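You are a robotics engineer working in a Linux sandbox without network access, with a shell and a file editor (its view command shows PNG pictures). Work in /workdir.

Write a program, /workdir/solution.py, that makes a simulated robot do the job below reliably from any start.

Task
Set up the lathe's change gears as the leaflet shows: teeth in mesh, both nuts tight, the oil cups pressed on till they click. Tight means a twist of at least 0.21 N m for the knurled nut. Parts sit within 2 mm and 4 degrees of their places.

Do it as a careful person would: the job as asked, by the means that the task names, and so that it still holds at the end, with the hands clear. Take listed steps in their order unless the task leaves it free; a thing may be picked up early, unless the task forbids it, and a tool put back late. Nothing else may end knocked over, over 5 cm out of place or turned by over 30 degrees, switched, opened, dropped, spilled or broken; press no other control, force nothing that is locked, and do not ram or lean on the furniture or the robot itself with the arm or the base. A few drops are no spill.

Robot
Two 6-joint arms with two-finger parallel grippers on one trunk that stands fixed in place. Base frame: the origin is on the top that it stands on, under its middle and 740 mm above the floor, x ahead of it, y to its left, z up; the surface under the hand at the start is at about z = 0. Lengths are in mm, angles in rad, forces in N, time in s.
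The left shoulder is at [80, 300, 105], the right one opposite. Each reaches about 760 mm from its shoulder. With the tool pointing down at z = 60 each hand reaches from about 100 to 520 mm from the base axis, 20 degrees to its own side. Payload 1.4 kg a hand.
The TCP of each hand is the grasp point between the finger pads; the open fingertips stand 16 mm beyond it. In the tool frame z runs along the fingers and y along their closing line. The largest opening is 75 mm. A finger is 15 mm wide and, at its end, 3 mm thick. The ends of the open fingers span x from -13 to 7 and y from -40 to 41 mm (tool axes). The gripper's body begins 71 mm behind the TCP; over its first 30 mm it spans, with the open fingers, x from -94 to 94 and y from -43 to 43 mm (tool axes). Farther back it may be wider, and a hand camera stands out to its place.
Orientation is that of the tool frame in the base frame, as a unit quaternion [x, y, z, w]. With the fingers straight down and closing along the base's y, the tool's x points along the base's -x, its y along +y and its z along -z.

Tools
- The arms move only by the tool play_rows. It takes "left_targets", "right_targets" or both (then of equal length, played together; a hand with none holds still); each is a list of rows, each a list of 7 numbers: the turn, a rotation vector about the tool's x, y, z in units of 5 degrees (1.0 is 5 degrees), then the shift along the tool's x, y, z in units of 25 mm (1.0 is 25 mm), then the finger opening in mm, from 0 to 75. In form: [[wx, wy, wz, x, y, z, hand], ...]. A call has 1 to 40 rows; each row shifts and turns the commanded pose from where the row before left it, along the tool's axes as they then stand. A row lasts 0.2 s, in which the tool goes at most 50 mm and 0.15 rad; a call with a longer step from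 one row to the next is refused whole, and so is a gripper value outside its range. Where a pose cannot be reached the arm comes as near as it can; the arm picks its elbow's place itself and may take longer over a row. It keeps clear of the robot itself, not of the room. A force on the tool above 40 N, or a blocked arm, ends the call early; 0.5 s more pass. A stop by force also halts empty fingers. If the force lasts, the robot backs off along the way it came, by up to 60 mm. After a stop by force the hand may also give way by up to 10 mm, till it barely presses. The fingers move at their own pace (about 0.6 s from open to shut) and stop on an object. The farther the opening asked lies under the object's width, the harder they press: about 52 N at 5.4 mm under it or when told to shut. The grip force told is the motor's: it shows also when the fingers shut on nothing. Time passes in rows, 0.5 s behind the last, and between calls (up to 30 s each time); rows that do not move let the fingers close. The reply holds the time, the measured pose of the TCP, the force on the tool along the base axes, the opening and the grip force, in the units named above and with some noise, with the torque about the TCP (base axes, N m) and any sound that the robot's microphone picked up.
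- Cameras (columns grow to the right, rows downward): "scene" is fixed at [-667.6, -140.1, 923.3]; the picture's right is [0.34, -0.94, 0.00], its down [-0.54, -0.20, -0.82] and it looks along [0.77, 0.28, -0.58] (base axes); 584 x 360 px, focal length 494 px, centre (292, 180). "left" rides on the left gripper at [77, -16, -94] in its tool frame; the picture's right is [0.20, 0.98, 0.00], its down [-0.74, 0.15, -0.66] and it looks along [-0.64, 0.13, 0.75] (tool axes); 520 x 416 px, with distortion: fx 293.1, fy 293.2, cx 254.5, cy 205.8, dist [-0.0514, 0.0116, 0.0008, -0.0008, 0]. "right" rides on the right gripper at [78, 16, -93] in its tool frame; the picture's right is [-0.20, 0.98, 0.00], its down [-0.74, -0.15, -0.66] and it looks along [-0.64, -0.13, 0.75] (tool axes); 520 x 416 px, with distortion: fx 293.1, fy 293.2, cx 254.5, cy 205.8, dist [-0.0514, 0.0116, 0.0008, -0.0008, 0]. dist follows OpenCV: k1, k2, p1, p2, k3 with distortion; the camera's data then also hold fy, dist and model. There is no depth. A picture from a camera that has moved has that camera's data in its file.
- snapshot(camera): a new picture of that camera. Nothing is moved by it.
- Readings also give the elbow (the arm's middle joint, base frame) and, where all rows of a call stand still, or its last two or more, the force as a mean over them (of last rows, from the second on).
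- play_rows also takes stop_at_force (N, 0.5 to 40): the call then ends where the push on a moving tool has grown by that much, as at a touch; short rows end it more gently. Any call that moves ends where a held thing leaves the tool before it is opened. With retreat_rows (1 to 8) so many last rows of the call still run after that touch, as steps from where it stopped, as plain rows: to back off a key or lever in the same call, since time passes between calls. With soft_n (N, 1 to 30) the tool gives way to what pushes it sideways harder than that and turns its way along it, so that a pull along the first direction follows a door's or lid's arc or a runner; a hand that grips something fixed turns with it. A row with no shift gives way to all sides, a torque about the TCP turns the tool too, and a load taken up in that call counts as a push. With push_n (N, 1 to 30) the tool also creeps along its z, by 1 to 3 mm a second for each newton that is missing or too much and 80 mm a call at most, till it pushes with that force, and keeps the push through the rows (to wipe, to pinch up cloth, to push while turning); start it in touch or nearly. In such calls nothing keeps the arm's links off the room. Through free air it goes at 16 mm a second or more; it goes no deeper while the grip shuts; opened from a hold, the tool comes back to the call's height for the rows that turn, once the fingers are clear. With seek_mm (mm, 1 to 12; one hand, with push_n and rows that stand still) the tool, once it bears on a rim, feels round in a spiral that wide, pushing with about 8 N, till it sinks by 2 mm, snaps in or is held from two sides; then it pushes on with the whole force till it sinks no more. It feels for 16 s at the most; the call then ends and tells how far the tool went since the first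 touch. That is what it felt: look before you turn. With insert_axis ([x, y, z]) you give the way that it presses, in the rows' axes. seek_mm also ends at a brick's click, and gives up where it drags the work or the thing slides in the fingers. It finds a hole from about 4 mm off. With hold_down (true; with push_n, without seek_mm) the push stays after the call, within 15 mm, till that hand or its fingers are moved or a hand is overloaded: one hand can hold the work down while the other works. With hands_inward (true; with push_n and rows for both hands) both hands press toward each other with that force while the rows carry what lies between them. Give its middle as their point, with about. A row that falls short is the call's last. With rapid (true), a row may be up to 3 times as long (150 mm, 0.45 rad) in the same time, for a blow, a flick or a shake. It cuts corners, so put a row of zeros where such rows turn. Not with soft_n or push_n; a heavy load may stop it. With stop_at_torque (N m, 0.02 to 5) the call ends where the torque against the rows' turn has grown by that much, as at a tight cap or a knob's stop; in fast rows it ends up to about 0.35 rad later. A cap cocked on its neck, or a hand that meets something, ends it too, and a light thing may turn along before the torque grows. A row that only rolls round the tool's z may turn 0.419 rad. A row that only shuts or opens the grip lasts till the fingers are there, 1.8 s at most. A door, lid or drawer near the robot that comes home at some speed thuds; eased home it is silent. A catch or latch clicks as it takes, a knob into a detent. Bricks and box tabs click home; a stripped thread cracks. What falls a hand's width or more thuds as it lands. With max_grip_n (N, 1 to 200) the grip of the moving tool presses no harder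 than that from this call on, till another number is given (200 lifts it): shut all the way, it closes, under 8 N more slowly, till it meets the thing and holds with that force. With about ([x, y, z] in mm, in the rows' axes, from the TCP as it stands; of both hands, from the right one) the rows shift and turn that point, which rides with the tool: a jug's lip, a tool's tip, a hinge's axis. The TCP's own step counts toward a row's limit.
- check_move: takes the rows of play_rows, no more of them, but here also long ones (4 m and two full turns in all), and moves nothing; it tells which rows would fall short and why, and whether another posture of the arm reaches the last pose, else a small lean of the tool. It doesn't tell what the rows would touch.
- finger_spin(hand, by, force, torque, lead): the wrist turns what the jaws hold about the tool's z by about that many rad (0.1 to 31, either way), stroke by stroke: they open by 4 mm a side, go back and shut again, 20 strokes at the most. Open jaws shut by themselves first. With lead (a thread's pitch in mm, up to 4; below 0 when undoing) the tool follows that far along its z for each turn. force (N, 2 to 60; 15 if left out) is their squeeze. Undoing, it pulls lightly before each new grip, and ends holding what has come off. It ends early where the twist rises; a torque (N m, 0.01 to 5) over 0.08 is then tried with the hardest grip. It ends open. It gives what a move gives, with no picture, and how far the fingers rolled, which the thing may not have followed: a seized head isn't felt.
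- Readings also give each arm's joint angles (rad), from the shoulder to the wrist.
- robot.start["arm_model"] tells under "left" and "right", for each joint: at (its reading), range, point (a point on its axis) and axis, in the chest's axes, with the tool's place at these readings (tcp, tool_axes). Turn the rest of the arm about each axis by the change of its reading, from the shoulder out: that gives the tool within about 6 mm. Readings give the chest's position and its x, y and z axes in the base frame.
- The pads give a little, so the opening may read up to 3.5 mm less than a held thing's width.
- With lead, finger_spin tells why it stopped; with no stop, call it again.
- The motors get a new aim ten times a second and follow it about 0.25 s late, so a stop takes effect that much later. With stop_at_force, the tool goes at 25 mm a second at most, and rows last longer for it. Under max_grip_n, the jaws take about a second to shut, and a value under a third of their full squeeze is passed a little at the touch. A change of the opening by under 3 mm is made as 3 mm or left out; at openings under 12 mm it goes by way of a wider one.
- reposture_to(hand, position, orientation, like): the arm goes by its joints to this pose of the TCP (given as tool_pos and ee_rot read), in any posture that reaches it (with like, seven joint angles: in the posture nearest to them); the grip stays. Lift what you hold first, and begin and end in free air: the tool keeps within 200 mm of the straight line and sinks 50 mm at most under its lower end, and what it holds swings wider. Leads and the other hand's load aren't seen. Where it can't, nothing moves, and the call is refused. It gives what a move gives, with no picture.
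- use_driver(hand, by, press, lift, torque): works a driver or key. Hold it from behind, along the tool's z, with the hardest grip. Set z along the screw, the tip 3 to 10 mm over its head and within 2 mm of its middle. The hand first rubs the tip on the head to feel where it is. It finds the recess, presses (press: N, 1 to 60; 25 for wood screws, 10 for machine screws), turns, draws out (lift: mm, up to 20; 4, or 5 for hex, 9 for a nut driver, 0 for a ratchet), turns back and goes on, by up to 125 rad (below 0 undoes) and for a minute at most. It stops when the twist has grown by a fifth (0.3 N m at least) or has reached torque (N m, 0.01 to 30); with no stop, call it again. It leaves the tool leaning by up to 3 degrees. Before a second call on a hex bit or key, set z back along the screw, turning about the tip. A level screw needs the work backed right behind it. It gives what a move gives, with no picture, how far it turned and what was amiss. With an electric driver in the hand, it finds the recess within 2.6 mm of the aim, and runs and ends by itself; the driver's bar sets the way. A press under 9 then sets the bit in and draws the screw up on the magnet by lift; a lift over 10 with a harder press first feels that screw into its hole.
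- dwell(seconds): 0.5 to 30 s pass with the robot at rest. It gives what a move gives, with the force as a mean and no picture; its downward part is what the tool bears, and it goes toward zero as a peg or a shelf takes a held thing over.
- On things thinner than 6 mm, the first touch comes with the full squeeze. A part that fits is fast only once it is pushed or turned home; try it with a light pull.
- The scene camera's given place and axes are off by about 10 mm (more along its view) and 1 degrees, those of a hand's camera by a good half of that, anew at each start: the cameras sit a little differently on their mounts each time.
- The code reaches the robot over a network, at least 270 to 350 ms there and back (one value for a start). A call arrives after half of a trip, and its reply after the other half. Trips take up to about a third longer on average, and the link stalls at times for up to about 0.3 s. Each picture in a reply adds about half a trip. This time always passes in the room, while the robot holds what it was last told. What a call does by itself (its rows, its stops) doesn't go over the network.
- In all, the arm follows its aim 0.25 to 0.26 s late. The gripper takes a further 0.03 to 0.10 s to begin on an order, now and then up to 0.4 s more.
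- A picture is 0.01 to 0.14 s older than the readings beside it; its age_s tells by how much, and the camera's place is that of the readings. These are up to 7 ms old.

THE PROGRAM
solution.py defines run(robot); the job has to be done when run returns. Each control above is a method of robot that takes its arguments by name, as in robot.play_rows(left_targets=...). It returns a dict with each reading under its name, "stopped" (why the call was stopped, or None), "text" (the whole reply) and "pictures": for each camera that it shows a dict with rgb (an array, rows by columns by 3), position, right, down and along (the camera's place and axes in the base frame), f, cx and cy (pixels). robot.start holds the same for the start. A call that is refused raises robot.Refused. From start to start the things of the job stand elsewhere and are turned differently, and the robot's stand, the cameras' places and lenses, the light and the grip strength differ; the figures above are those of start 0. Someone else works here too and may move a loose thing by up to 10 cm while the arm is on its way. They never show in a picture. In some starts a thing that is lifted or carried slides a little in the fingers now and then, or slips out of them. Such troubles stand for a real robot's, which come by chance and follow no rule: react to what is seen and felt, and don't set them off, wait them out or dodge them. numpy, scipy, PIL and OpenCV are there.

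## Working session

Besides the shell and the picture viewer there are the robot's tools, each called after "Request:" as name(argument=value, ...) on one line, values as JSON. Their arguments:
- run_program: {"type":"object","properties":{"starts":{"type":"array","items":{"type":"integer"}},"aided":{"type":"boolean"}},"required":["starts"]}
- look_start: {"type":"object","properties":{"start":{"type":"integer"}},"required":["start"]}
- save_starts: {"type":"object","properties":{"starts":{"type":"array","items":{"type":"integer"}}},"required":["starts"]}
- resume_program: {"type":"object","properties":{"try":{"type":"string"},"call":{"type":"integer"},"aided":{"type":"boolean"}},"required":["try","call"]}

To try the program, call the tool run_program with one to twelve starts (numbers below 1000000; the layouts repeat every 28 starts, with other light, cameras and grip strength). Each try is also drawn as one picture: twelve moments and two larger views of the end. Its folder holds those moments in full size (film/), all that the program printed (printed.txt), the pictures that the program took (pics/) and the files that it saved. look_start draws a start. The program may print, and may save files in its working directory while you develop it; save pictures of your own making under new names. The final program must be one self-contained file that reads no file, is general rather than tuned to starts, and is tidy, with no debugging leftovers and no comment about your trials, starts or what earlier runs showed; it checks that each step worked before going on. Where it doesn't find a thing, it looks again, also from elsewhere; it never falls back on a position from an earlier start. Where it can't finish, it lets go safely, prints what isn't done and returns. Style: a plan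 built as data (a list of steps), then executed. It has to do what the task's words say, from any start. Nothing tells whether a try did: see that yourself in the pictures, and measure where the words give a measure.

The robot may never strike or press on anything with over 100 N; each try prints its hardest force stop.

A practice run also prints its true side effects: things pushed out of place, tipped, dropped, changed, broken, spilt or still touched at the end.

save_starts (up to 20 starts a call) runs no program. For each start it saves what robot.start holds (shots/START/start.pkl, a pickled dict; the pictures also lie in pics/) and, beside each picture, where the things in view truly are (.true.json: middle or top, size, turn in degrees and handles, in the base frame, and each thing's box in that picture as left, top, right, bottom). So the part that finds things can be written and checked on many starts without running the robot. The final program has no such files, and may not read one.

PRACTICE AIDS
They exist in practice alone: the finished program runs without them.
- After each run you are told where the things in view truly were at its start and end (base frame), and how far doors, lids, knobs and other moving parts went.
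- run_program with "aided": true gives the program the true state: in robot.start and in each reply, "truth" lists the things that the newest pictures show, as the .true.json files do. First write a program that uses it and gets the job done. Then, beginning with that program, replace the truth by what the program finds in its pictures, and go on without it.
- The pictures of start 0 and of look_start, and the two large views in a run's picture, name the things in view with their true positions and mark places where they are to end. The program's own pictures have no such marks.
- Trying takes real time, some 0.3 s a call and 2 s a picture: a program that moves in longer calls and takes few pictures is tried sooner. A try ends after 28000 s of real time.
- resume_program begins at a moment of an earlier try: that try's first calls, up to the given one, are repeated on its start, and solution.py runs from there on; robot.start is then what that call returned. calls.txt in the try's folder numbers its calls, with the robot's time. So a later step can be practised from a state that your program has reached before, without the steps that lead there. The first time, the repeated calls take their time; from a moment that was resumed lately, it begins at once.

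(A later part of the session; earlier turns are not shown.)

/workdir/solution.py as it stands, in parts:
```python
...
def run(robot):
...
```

```bash
cd /workdir && ls && cat solution.py
```

```text
allt.pkl
exp
pics
runs
sheet.py
shots
solution.py
src
start0
summ.py
summ2.py
view
import itertools
from dataclasses import dataclass, field

import cv2
import numpy as np
from scipy.spatial.transform import Rotation

UP = np.array([0.0, 0.0, 1.0])


# ---------------------------------------------------------------- poses

def turn(vector):
    """The rotation matrix of a rotation vector."""
    return cv2.Rodrigues(np.asarray(vector, float))[0]


def turn_of(matrix):
    """The rotation vector of a rotation matrix."""
    return Rotation.from_matrix(matrix).as_rotvec()


def pose(position=(0, 0, 0), rotation=None):
    """A 4 x 4 pose."""
    result = np.eye(4)
    result[:3, 3] = position
    if rotation is not None:
        result[:3, :3] = rotation
    return result


def upright(x, y, z=0.0, yaw=0.0):
    return pose((x, y, z), turn(UP * yaw))


def inverse(frame):
    return pose(-frame[:3, :3].T @ frame[:3, 3], frame[:3, :3].T)


def apply(frame, points):
    return np.asarray(points, float) @ frame[:3, :3].T + frame[:3, 3]


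def twisted(frame, twist):
    """The pose after a turn and a shift (six numbers) in its own axes."""
    return frame @ pose(twist[3:], turn(twist[:3]))


def twist_between(first, second):
    step = inverse(first) @ second
    return np.r_[turn_of(step[:3, :3]), step[:3, 3]]


def shifted(frame, shift):
    return pose(shift) @ frame


def skew(vector):
    return np.cross(np.eye(3), vector)


def adjoint(frame):
    """Takes a twist in the frame's own axes to the axes that the frame is given in."""
    rotation = frame[:3, :3]
    return np.block([[rotation, np.zeros((3, 3))], [skew(frame[:3, 3]) @ rotation, rotation]])


def unit(vectors):
    return vectors / np.maximum(np.linalg.norm(vectors, axis=-1, keepdims=True), 1e-9)


def wrap(angle, period=2 * np.pi):
    return (angle + period / 2) % period - period / 2


def yaw_of(frame):
    return np.arctan2(frame[1, 0], frame[0, 0])


def lean_of(frame):
    """The angle between the frame's z and the vertical, in degrees."""
    return np.degrees(np.arccos(np.clip(frame[2, 2], -1, 1)))


def hand_axes(heading, tilt):
    """Tool axes with a level closing line, the fingers leaning by tilt toward heading (rad)."""
    return turn(UP * heading) @ turn([0, -tilt, 0]) @ np.diag([-1.0, 1.0, -1.0])


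# ---------------------------------------------------------------- kinematics

class Chain:
    """The six moving joints of one arm, from the robot's own arm model."""

    MOVING = [0, 1, 3, 4, 5, 6]
    SQUARE = np.array([0, 0, np.pi / 2, np.pi / 2, np.pi / 2, 0])

    def __init__(self, model, chest):
        self.home = np.array(model["at"])[self.MOVING]
        self.limits = np.array(model["range"])[self.MOVING]
        self.points = np.array(model["point"])[self.MOVING] + chest
        self.axes = unit(np.array(model["axis"])[self.MOVING])
        self.tool = pose(np.array(model["tcp"]) + chest,
                         Rotation.from_matrix(np.array(model["tool_axes"]).T).as_matrix())
        tool, points, axes = self.links(self.SQUARE)
        self.base = points[0]
        self.signs = np.sign([axes[0, 2], axes[4, 0], axes[5, 2]])
        wrist = np.array([points[5, 0], self.base[1], points[4, 2]])
        self.wrist_in_tool = apply(inverse(tool), wrist)
        self.square_axes = tool[:3, :3]
        self.shoulder, self.upper, self.fore, self.neck = (
            complex(v[0], v[2]) for v in
            (points[1] - self.base, points[2] - points[1], points[3] - points[2], wrist - points[3]))

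    def links(self, q):
        """The tool's pose, and a point and the direction of each joint's axis."""
        frame, points, axes = np.eye(4), [], []
        for point, axis, angle in zip(self.points, self.axes, q - self.home):
            points.append(apply(frame, point))
            axes.append(frame[:3, :3] @ axis)
            rotation = turn(axis * angle)
            frame = frame @ pose(point - rotation @ point, rotation)
        return frame @ self.tool, np.array(points), np.array(axes)

    def forward(self, q):
        return self.links(q)[0]

    def joints(self, tool):
        """The joint angles of a tool pose, limits aside; None if the arm is too short."""
        wrist = apply(tool, self.wrist_in_tool) - self.base
        swing = np.arctan2(wrist[1], wrist[0])
        r = turn(-UP * swing) @ tool[:3, :3] @ self.square_axes.T
        pitch = np.arctan2(r[0, 2], r[2, 2])
        side, roll = -np.arcsin(np.clip(r[1, 2], -1, 1)), np.arctan2(r[1, 0], r[1, 1])
        reach = complex(np.hypot(*wrist[:2]), wrist[2]) - self.neck * np.exp(-1j * pitch) - self.shoulder
        a, b = abs(self.upper), abs(self.fore)
        bend = (abs(reach) ** 2 - a * a - b * b) / (2 * a * b)
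        if abs(bend) > 1:
            return None
        elbow = np.arccos(bend) + np.angle(self.fore / self.upper)
        lift = np.angle((self.upper + self.fore * np.exp(-1j * elbow)) / reach)
        return self.SQUARE + [self.signs[0] * swing, lift, elbow, pitch - lift - elbow,
                              self.signs[1] * side, self.signs[2] * roll]

    def margin(self, q):
        """How far the joints are from their limits and the elbow from straight (rad)."""
        if q is None:
            return -1.0
        straight = self.SQUARE[2] + np.angle(self.fore / self.upper)
        return min((q - self.limits[:, 0]).min(), (self.limits[:, 1] - q).min(), (q[2] - straight) / 3)
import pickle
def run(robot):
    K=Chain(robot.start['arm_model']['left'],np.array(robot.start['chest position']));rng=np.random.default_rng(1);log=[]
    S=dict(c=K.home.copy(),q=K.home.copy())
    D=np.array([5,15,13,13,15,14])*1e-3
    def play(qs,tag,des):
        rows=[];T=K.forward(S['c'])
        for q in qs:
            N=K.forward(q);t=twist_between(T,N);T=N;rows.append([float(x) for x in np.r_[t[:3]/np.radians(5),t[3:]/25,75]])
        r=robot.play_rows(left_targets=rows);S['c']=np.array(qs[-1])
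        M=pose(r['left_tool_pos'],Rotation.from_quat(r['left_ee_rot']).as_matrix());S['q']=K.joints(M)
        log.append((tag,(S['q']-des)*1000,M[:3,3]-K.forward(des)[:3,3],(S['c']-S['q'])*1000))
    line=lambda a,b,n:[a+(b-a)*t for t in np.linspace(0,1,n+1)[1:]]
    for p,h,t in (((400,330,170),.1,.3),((330,450,150),.9,.2),((300,350,100),-.5,0.)):
        T=pose(p,hand_axes(h,t));q0=K.joints(T)
        play(line(S['c'],q0,16),'go',q0)
        for k in range(4):
            Tk=shifted(T,rng.normal(0,2.5,3));des=K.joints(Tk)
            s=np.sign(K.joints(shifted(Tk,[0,0,-10]))-des);s[[0,4,5]]=1
            c=des+s*D
            for it in range(4):
                back=c-s*D*3
                play([back,back]+line(back,c,3 if k%2 else 5),f'same{k%2}_{it}',des);c=c+(des-S['q'])
            c=S['c']-(S['q']-des)*0;d2=K.joints(shifted(Tk,[0,0,-10]))
            play(line(S['c'],S['c']+d2-des,3),'down10',d2)
            d3=K.joints(shifted(Tk,[0,0,-40]));play(line(S['c'],S['c']+d3-d2,6),'down40',d3)
        for k in range(5):
            des=K.joints(shifted(T,rng.normal(0,2.5,3)))
            for it in range(5):
                q=S['q'];sl=np.clip(S['c']-q,-D*.85,D*.85);S['c']=q+sl;e=des-q
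                c=np.where(np.abs(e)>np.array([.7,1.5,1.2,1.5,2,4])*1e-3,des+np.sign(e)*D*.85,S['c'])
                play(line(S['c'],c,2 if it else 4),f'inv{it}',des)
    pickle.dump(log,open('log.pkl','wb'))
```

```bash
cd /workdir && cat exp/base.py && cat exp/vis0.py && ls exp runs runs/007_start3 && tail -20 runs/007_start3/printed.txt
```

```text
import numpy as np, cv2, pickle, time
from scipy.spatial.transform import Rotation as Rot
def rv(v): return Rot.from_rotvec(v).as_matrix()
def logr(R): return Rot.from_matrix(R).as_rotvec()
DOWN=np.diag([-1.,1.,-1.])
class Kin:
    def __init__(s,start,side):
        m=start['arm_model'][side]; c=np.array(start['chest position'])
        s.idx=[0,1,3,4,5,6]
        s.q0=np.array(m['at'])[s.idx]; s.lim=np.array(m['range'])[s.idx]
        s.pt=np.array(m['point'])[s.idx]+c; s.ax=np.array(m['axis'])[s.idx]; s.ax/=np.linalg.norm(s.ax,axis=1)[:,None]
        s.p0=np.array(m['tcp'])+c; s.R0=Rot.from_matrix(np.array(m['tool_axes']).T).as_matrix()
    def fk(s,q):
        R=np.eye(3);t=np.zeros(3);P=[];A=[]
        for i in range(6):
            P.append(R@s.pt[i]+t);A.append(R@s.ax[i])
            r=cv2.Rodrigues(s.ax[i]*(q[i]-s.q0[i]))[0]
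            t=R@(s.pt[i]-r@s.pt[i])+t;R=R@r
        return R@s.p0+t,R@s.R0,np.array(P),np.array(A)
    def ik(s,p,R,q=None):
        q=s.q0.copy() if q is None else np.array(q,float)
        for k in range(60):
            pp,RR,P,A=s.fk(q)
            e=np.r_[p-pp,200*cv2.Rodrigues(R@RR.T)[0].ravel()]
            if np.linalg.norm(e)<0.02:break
            J=np.vstack([np.cross(A,pp-P).T,200*A.T])
            dq=np.linalg.solve(J.T@J+25*np.eye(6),J.T@e)
            q=np.clip(q+dq*min(1,0.4/np.abs(dq).max()),s.lim[:,0],s.lim[:,1])
        return q,np.linalg.norm(e)
def pose(az,tilt=0,roll=0):
    """heading az (deg), fingers leaned outward by tilt, rolled about the tool's z"""
    return rv([0,0,np.radians(az)])@rv([0,-np.radians(tilt),0])@DOWN@rv([0,0,np.radians(roll)])
class Arm:
    def __init__(s,robot,side):
        s.r=robot;s.side=side;s.last=robot.start
        s.p,s.R=s.meas();s.g=75.
    def meas(s,rep=None):
        rep=rep or s.last
        return np.array(rep[s.side+'_tool_pos']),Rot.from_quat(rep[s.side+'_ee_rot']).as_matrix()
    def rows(s,p,R,g=None,step=40,ang=0.14,n=1):
        g=s.g if g is None else g
        w=logr(s.R.T@R);d=np.array(p)-s.p
        n=max(n,int(np.ceil(max(np.linalg.norm(d)/step,np.linalg.norm(w)/ang))))
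        out=[]
        for i in range(n):
            out.append([float(x) for x in np.r_[w/n/np.radians(5),s.R.T@d/n/25,g]])
            s.R=s.R@rv(w/n)
        s.p=np.array(p,float);s.g=g
        return out
    def play(s,rows,**k):
        s.last=s.r.play_rows(**{s.side+'_targets':rows},**k);return s.last
    def go(s,p,R=None,g=None,still=0,step=40,n=1,**k):
        rows=s.rows(p,s.R if R is None else R,g,step=step,n=n)
        return s.play(rows+[[0]*6+[s.g]]*still,**k)
    def show(s,tag=''):
        p,R=s.meas();l=s.last;d=s.side
        print(tag,'t',l['time'],'cmd',s.p.round(1),'dp',(p-s.p).round(1),'dR',np.degrees(logr(R@s.R.T)).round(2),'F',l[d+'_wrist_force'],'gap',l[d+'_finger_gap'],l[d+'_grasp_force'],'q',l[d+'_joint angles'],l['stopped'])
class JArm(Arm):
    def __init__(s,robot,side):
        Arm.__init__(s,robot,side);s.K=Kin(robot.start,side);s.qc=s.K.q0.copy();s.base=s.K.pt[0,:2];s.log=[]
    def at(s,az,r,z): return np.array([s.base[0]+r*np.cos(np.radians(az)),s.base[1]+r*np.sin(np.radians(az)),z])
    def jrows(s,qs,g=None):
        out=[]
        for q in qs:
            p,R=s.K.fk(q)[:2];out+=s.rows(p,R,g,step=49,ang=0.149)
        s.qc=np.array(qs[-1]);return out
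    def jgo(s,p,R,g=None,still=1,**k):
        q,e=s.K.ik(np.array(p,float),R,s.qc)
        if e>1: q2,e2=s.K.ik(np.array(p,float),R); q,e=(q2,e2) if e2<e else (q,e)
        if e>1: print('unreachable',p,e)
        n=int(np.abs(q-s.qc).max()/0.09)+1
        rows=s.jrows([s.qc+(q-s.qc)*t for t in np.linspace(0,1,n+1)[1:]],g)+[[0]*6+[s.g]]*still
        while rows: s.play(rows[:40],**k);rows=rows[40:]
    def snap(s,tag='',cam=None):
        r=s.r.snapshot(camera=cam or s.side)
        s.log.append(dict(tag=tag,pic=r['pictures'][cam or s.side],truth=r.get('truth'),rep={k:v for k,v in s.last.items() if k not in('text','pictures','truth')},qc=s.qc.copy(),side=s.side));return r
import sys; sys.path.insert(0,'/workdir/exp')
from base import *
from scipy.ndimage import map_coordinates
np.set_printoptions(suppress=True,linewidth=200,precision=2)
G=dict(pl_h=12.,pl_r=20.,pl_l=112.5,pl_w=57.,sx=-72.,sd=62.5,disc_r=14.,disc_h=1.,sh_r=6.,sh_z=72.,th_r=5.5,th_z=92.,tip_r=3.8,top=106.,bsh_z=72.,btop=90.,
 bu_fr=13.5,bu_fh=3.,bu_r=9.,bu_h=51.,bu_b=6.5,sp_r=13.5,sp_h=24.,sp_b=9.5,nu_r=15.5,nu_h=14.,nu_b=5.,cu_r=7.,cu_h=18.,wa_r=12.5,wa_b=6.5,
 st_w=12.,st_hr=14.,st_h=24.,st_b=9.5,br_w=12.,br_hr=14.,br_h=24.,br_b=9.5,ir_w=12.,ir_hr=14.,ir_h=24.,ir_b=9.5,fi_w=12.,fi_hr=14.,fi_h=24.,fi_b=9.5,bar_b=6.5,bar_d=62.5,bar_l=80.,bar_w=12.)
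import os
if os.path.exists('/workdir/exp/G.pkl'): G.update(pickle.load(open('/workdir/exp/G.pkl','rb')))
GE={'small steel gear':('st',18),'small brass gear':('br',16),'large iron gear':('ir',32),'large fiber gear':('fi',34)}
def rrect(l,w,r,n=5):
    o=[]
    for k,(i,j) in enumerate(((1,1),(-1,1),(-1,-1),(1,-1))):
        a=np.linspace(0,np.pi/2,n)+k*np.pi/2;o.append(np.c_[i*(l-r)+r*np.cos(a),j*(w-r)+r*np.sin(a)])
    return np.vstack(o)
def solids(name,g):
    """cylinders (x,y,r,z0,z1,bore) and prisms"""
    if name=='gear plate':
        c=[];h=g['pl_h']
        for k in range(3):
            x=g['sx']+k*g['sd'];c.append((x,0,g['disc_r'],h,h+g['disc_h'],0))
            if k!=1: c+=[(x,0,g['sh_r'],h+g['disc_h'],g['sh_z'],0),(x,0,g['th_r'],g['sh_z'],g['th_z'],0),(x,0,g['tip_r'],g['th_z'],g['top'],0)]
            else: c+=[(x,0,g['sh_r'],h+g['disc_h'],g['sh_z'],0),(x,0,g['th_r'],g['sh_z'],g['bsh_z'],0),(x,0,g['tip_r'],g['bsh_z'],g['btop'],0)]
        return c,[(g['pl_l'],g['pl_w'],g['pl_r'],g['pl_z0'],h)]
    if name=='tie bar': return [(k*g['bar_d'],0,g['bar_b'],23,23,0) for k in(-1,0,1)],[(g['bar_l'],g['bar_w'],0.01,15,23)]
    if name=='flanged bushing': return [(0,0,g['bu_fr'],0,g['bu_fh'],0),(0,0,g['bu_r'],g['bu_fh'],g['bu_h'],g['bu_b'])],[]
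    if name=='spacer': return [(0,0,g['sp_r'],0,g['sp_h'],g['sp_b'])],[]
    if name=='knurled nut': return [(0,0,g['nu_r'],0,g['nu_h'],g['nu_b'])],[]
    if name=='oil cup': return [(0,0,g['cu_r'],0,g['cu_h'],0)],[]
    if name=='thick washer': return [(0,0,g['wa_r'],15,19,g['wa_b'])],[]
    if name in GE:
        k=GE[name][0];return [(0,0,g[k+'_hr'],g[k+'_w'],g[k+'_h'],g[k+'_b'])],[]
    return [],[]
def contour(name,g,eye):
    cyl,pr=solids(name,g);P=[];T=[];ok=[]
    for x,y,r,z0,z1,b in cyl:
        d=eye[:2]-[x,y];az=np.arctan2(d[1],d[0]);half=np.arccos(min(.99,r/np.linalg.norm(d)))
        def arc(r,z,a): P.append(np.c_[x+r*np.cos(a),y+r*np.sin(a),z+0*a]);T.append(np.c_[-np.sin(a),np.cos(a),0*a])
        full=np.linspace(0,2*np.pi,24,endpoint=False)+az
        arc(r,z1,full if r>8 or b else az+np.linspace(1.7,4.58,6))
        if b: arc(b,z1,full)
        if name!='tie bar' and not(name=='gear plate' and r>10): arc(r,z0,az+np.linspace(-1.2,1.2,10 if r>8 else 4))
        if name=='tie bar': arc(r,z1,full)
        if name!='tie bar' and not(name=='gear plate' and r>10) and not(name=='flanged bushing' and z0==0) and name!='thick washer':
            for s in(-1,1):
                z=np.linspace(z0,z1,10)[1:-1];a=az+s*half
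                P.append(np.c_[x+r*np.cos(a)+0*z,y+r*np.sin(a)+0*z,z]);T.append(np.tile([0,0,1.],(len(z),1)))
    for l,w,r,z0,z1 in pr:
        V=rrect(l,w,r)
        for i in range(len(V)):
            a,b=V[i],V[(i+1)%len(V)];n=(24 if i%10==4 else 10) if i%5==4 else (1 if r>1 else 0)
            if not n: continue
            t=(np.arange(n)+.5)/n;p=a+(b-a)*t[:,None];d=(b-a)/np.linalg.norm(b-a)
            for z in(z1,z0): P.append(np.c_[p,z+0*t]);T.append(np.tile([d[0],d[1],0],(n,1)))
    return (np.vstack(P),np.vstack(T)) if P else (np.zeros((0,3)),)*2
def hidden(P,eye,name,g):
    cyl,pr=solids(name,g);h=np.zeros(len(P),bool);D=eye-P
    if name in GE: cyl=cyl+[(0,0,(GE[name][1]+2)*1.25,0,g[GE[name][0]+'_w'],0)]
    for x,y,r,z0,z1,b in cyl:
        if z1<=z0: continue
        t0=np.clip((z0-P[:,2])/D[:,2],0,1);t1=np.clip((z1-.05-P[:,2])/D[:,2],0,1);o=P[:,:2]-[x,y]
        t=np.clip(-(o*D[:,:2]).sum(1)/(D[:,:2]**2).sum(1),t0,t1)
        h|=(t1>t0)&(np.linalg.norm(o+t[:,None]*D[:,:2],axis=1)<r-.15)
    for l,w,r,z0,z1 in pr:
        for t in np.r_[0.003,np.linspace(0.01,0.5,60)]:
            Q=P+t*D;q=np.maximum(np.abs(Q[:,:2])-[l-r,w-r],0)
            h|=(Q[:,2]>z0)&(Q[:,2]<z1-.05)&(np.linalg.norm(q,axis=1)<r-.002)
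    return h
def proj(pic,C,Rc,P):
    X=(P-C)@Rc;x=X[:,:2]/np.maximum(X[:,2:],1);x=np.clip(x,-2,2);k=pic['dist'];r2=(x**2).sum(1);d=1+k[0]*r2+k[1]*r2*r2
    u=x[:,0]*d+2*k[2]*x[:,0]*x[:,1]+k[3]*(r2+2*x[:,0]**2);v=x[:,1]*d+k[2]*(r2+2*x[:,1]**2)+2*k[3]*x[:,0]*x[:,1]
    return np.c_[u*pic['f']+pic['cx'],v*pic['fy']+pic['cy']]
def frame(t): return np.array([t['centre'][0],t['centre'][1],0.]),rv([0,0,np.radians(t['yaw'])])
def campose(p): return p['position'].copy(),Rot.from_matrix(np.array([p['right'],p['down'],p['along']]).T).as_matrix()
def draw(l,C,Rc,things,sc=2):
    im=cv2.resize(l['pic']['rgb'][:,:,::-1],None,fx=sc,fy=sc,interpolation=cv2.INTER_CUBIC)
    for t in things:
        o,R=frame(t);e=R.T@(C-o);P,T=contour(t['name'],G,e)
        if not len(P): continue
        P=P[~hidden(P,e,t['name'],G)]
        for u in proj(l['pic'],C,Rc,P@R.T+o): cv2.circle(im,tuple(np.round((u+.5)*sc-.5).astype(int).tolist()),1,(0,255,0),-1)
    return im[::-1,::-1]
if __name__=='__main__':
    ims=[]
    for s,i in((0,2),(0,13),(3,10),(13,10)):
        l=pickle.load(open(f'runs/006_start{s}/log.pkl','rb'))[i]
        ims.append(draw(l,*campose(l['pic']),l['truth'],sc=1.5))
    cv2.imwrite('view/a.png',np.vstack([np.hstack(ims[:2]),np.hstack(ims[2:])]))
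exp:
G.pkl
base.py
calib1.py
fing.pkl
fing.py
geo.py
geo2.py
kin1.py
vis0.py

runs:
002_start1
004_start0
005_start0
005_start3
006_start0
006_start13
006_start3
007_start3

runs/007_start3:
calls.txt
film
film.png
pics
printed.txt
solution.py
Traceback (most recent call last):
  File "solution.py", line 173, in run
    play([back,back]+line(back,c,3 if k%2 else 5),f'same{k%2}_{it}',des);c=c+(des-S['q'])
    ~~~~^^^^^^^^^^^^^^^^^^^^^^^^^^^^^^^^^^^^^^^^^^^^^^^^^^^^^^^^^^^^^^^^
  File "solution.py", line 160, in play
    r=robot.play_rows(left_targets=rows);S['c']=np.array(qs[-1])
Refused: row 1 steps farther than a row can; nothing moved
```

View /workdir/runs/007_start3/film.png

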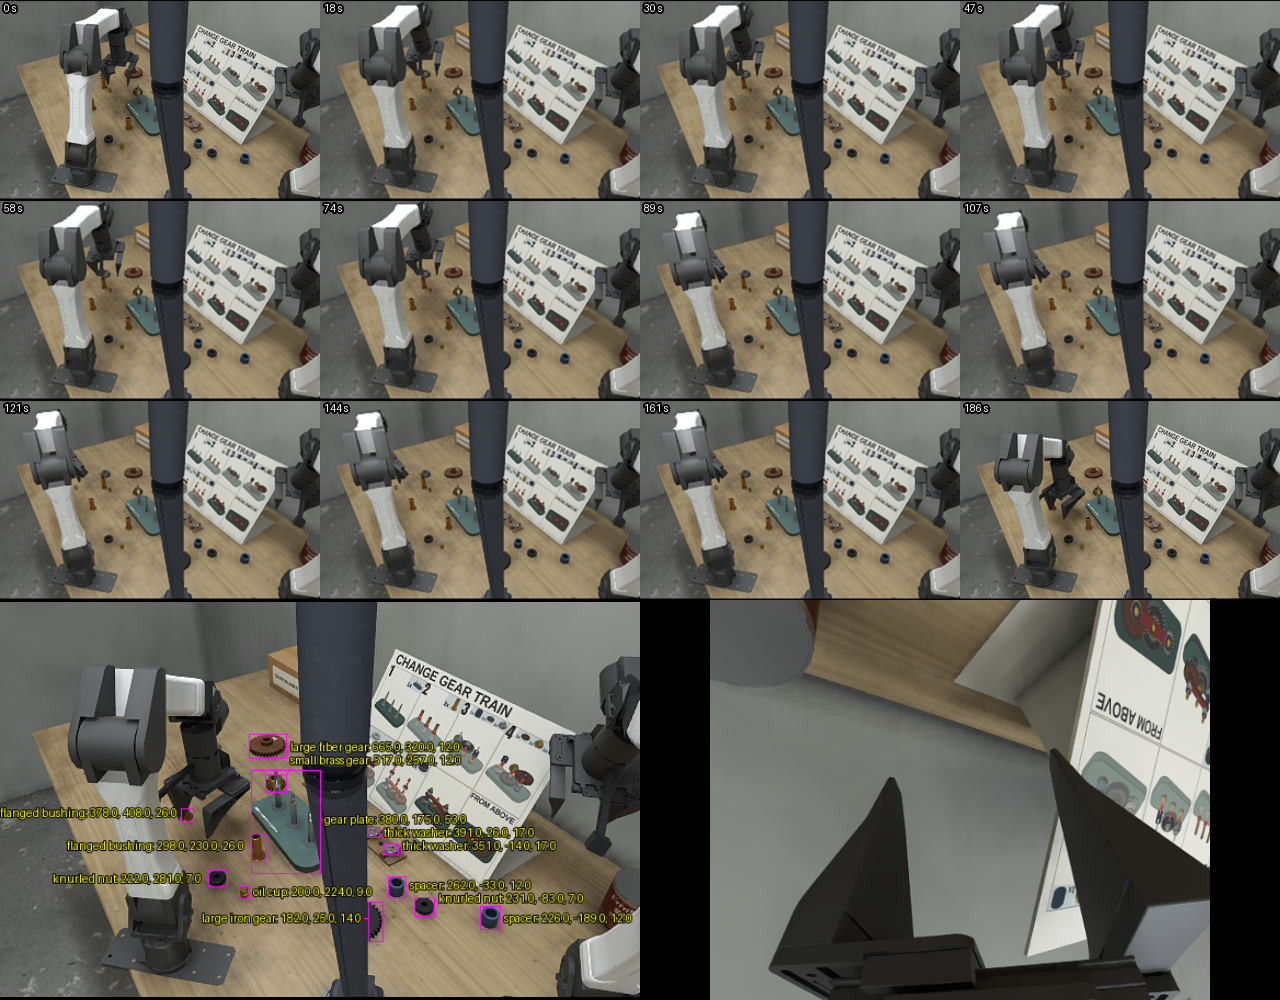

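```bash
cd /workdir && tail -5 runs/007_start3/calls.txt | cut -c1-400
```

```text
103 177.2 s play_rows
104 179.5 s play_rows
105 181.8 s play_rows
106 183.2 s play_rows
107 185.3 s play_rows
```

```bash
cd /workdir && python - <<'E'
s=open('solution.py').read()
s=s.replace("def run(robot):\n    K=","def run(robot):\n    log=[]\n    try: run2(robot,log)\n    finally: pickle.dump(log,open('log.pkl','wb'))\ndef run2(robot,log):\n    K=").replace(";log=[]\n    S=","\n    S=").replace("    pickle.dump(log,open('log.pkl','wb'))\n","") if False else s
s=s.replace("def run(robot):","def run(robot):\n    log=[]\n    try: run2(robot,log)\n    finally: pickle.dump(log,open('log.pkl','wb'))\ndef run2(robot,log):").replace("default_rng(1);log=[]","default_rng(1)")
open('solution.py','w').write(s)
E
tail -40 solution.py | head -12
```

```text
            return -1.0
        straight = self.SQUARE[2] + np.angle(self.fore / self.upper)
        return min((q - self.limits[:, 0]).min(), (self.limits[:, 1] - q).min(), (q[2] - straight) / 3)
import pickle
def run(robot):
    log=[]
    try: run2(robot,log)
    finally: pickle.dump(log,open('log.pkl','wb'))
def run2(robot,log):
    K=Chain(robot.start['arm_model']['left'],np.array(robot.start['chest position']));rng=np.random.default_rng(1)
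    S=dict(c=K.home.copy(),q=K.home.copy())
    D=np.array([5,15,13,13,15,14])*1e-3
```

Request:
run_program(starts=[3])

```text
start 3: the program crashed; ended at 186 s after 108 calls; force stops 0; side effects: none; picture: runs/008_start3/film.png
truly, at the start (base frame, mm): gear plate middle [380.0, 175.0, 53.0], turned -135.0 degrees; flanged bushing middle [378.0, 408.0, 26.0], turned 42.0 degrees; flanged bushing middle [526.0, 417.0, 26.0], turned -130.0 degrees; flanged bushing middle [298.0, 230.0, 26.0], turned 29.0 degrees; small steel gear middle [624.0, 449.0, 12.0], turned -45.0 degrees; large iron gear middle [182.0, 25.0, 14.0], turned -112.0 degrees; small brass gear middle [517.0, 257.0, 12.0], turned -55.0 degrees; large fiber gear middle [665.0, 320.0, 12.0], turned 64.0 degrees; spacer middle [262.0, -33.0, 12.0], turned 14.0 degrees; spacer middle [226.0, -189.0, 12.0], turned 4.0 degrees; tie bar middle [475.0, 115.0, 19.0], turned -137.0 degrees; thick washer middle [391.0, 26.0, 17.0], turned -135.0 degrees; thick washer middle [351.0, -14.0, 17.0], turned -135.0 degrees; knurled nut middle [222.0, 281.0, 7.0], turned 67.0 degrees; knurled nut middle [231.0, -83.0, 7.0], turned 156.0 degrees; oil cup middle [490.0, 538.0, 9.0], turned 161.0 degrees
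truly, at the end (base frame, mm): gear plate middle [380.0, 175.0, 53.0], turned -135.0 degrees; flanged bushing middle [378.0, 408.0, 26.0], turned 42.0 degrees; flanged bushing middle [298.0, 230.0, 26.0], turned 29.0 degrees; small steel gear middle [624.0, 449.0, 12.0], turned -45.0 degrees; large iron gear middle [182.0, 25.0, 14.0], turned -112.0 degrees; small brass gear middle [517.0, 257.0, 12.0], turned -55.0 degrees; large fiber gear middle [665.0, 320.0, 12.0], turned 64.0 degrees; spacer middle [262.0, -33.0, 12.0], turned 14.0 degrees; spacer middle [226.0, -189.0, 12.0], turned 4.0 degrees; tie bar middle [475.0, 115.0, 19.0], turned -137.0 degrees; thick washer middle [391.0, 26.0, 17.0], turned -135.0 degrees; thick washer middle [351.0, -14.0, 17.0], turned -135.0 degrees; knurled nut middle [222.0, 281.0, 7.0], turned 67.0 degrees; knurled nut middle [231.0, -83.0, 7.0], turned 156.0 degrees; oil cup middle [490.0, 538.0, 9.0], turned 161.0 degrees; oil cup middle [200.0, 224.0, 9.0], turned 12.0 degrees
Traceback (most recent call last):
  File "solution.py", line 154, in run
    try: run2(robot,log)
         ~~~~^^^^^^^^^^^
  File "solution.py", line 177, in run2
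    play([back,back]+line(back,c,3 if k%2 else 5),f'same{k%2}_{it}',des);c=c+(des-S['q'])
    ~~~~^^^^^^^^^^^^^^^^^^^^^^^^^^^^^^^^^^^^^^^^^^^^^^^^^^^^^^^^^^^^^^^^
  File "solution.py", line 164, in play
    r=robot.play_rows(left_targets=rows);S['c']=np.array(qs[-1])
Refused: row 1 steps farther than a row can; nothing moved
```

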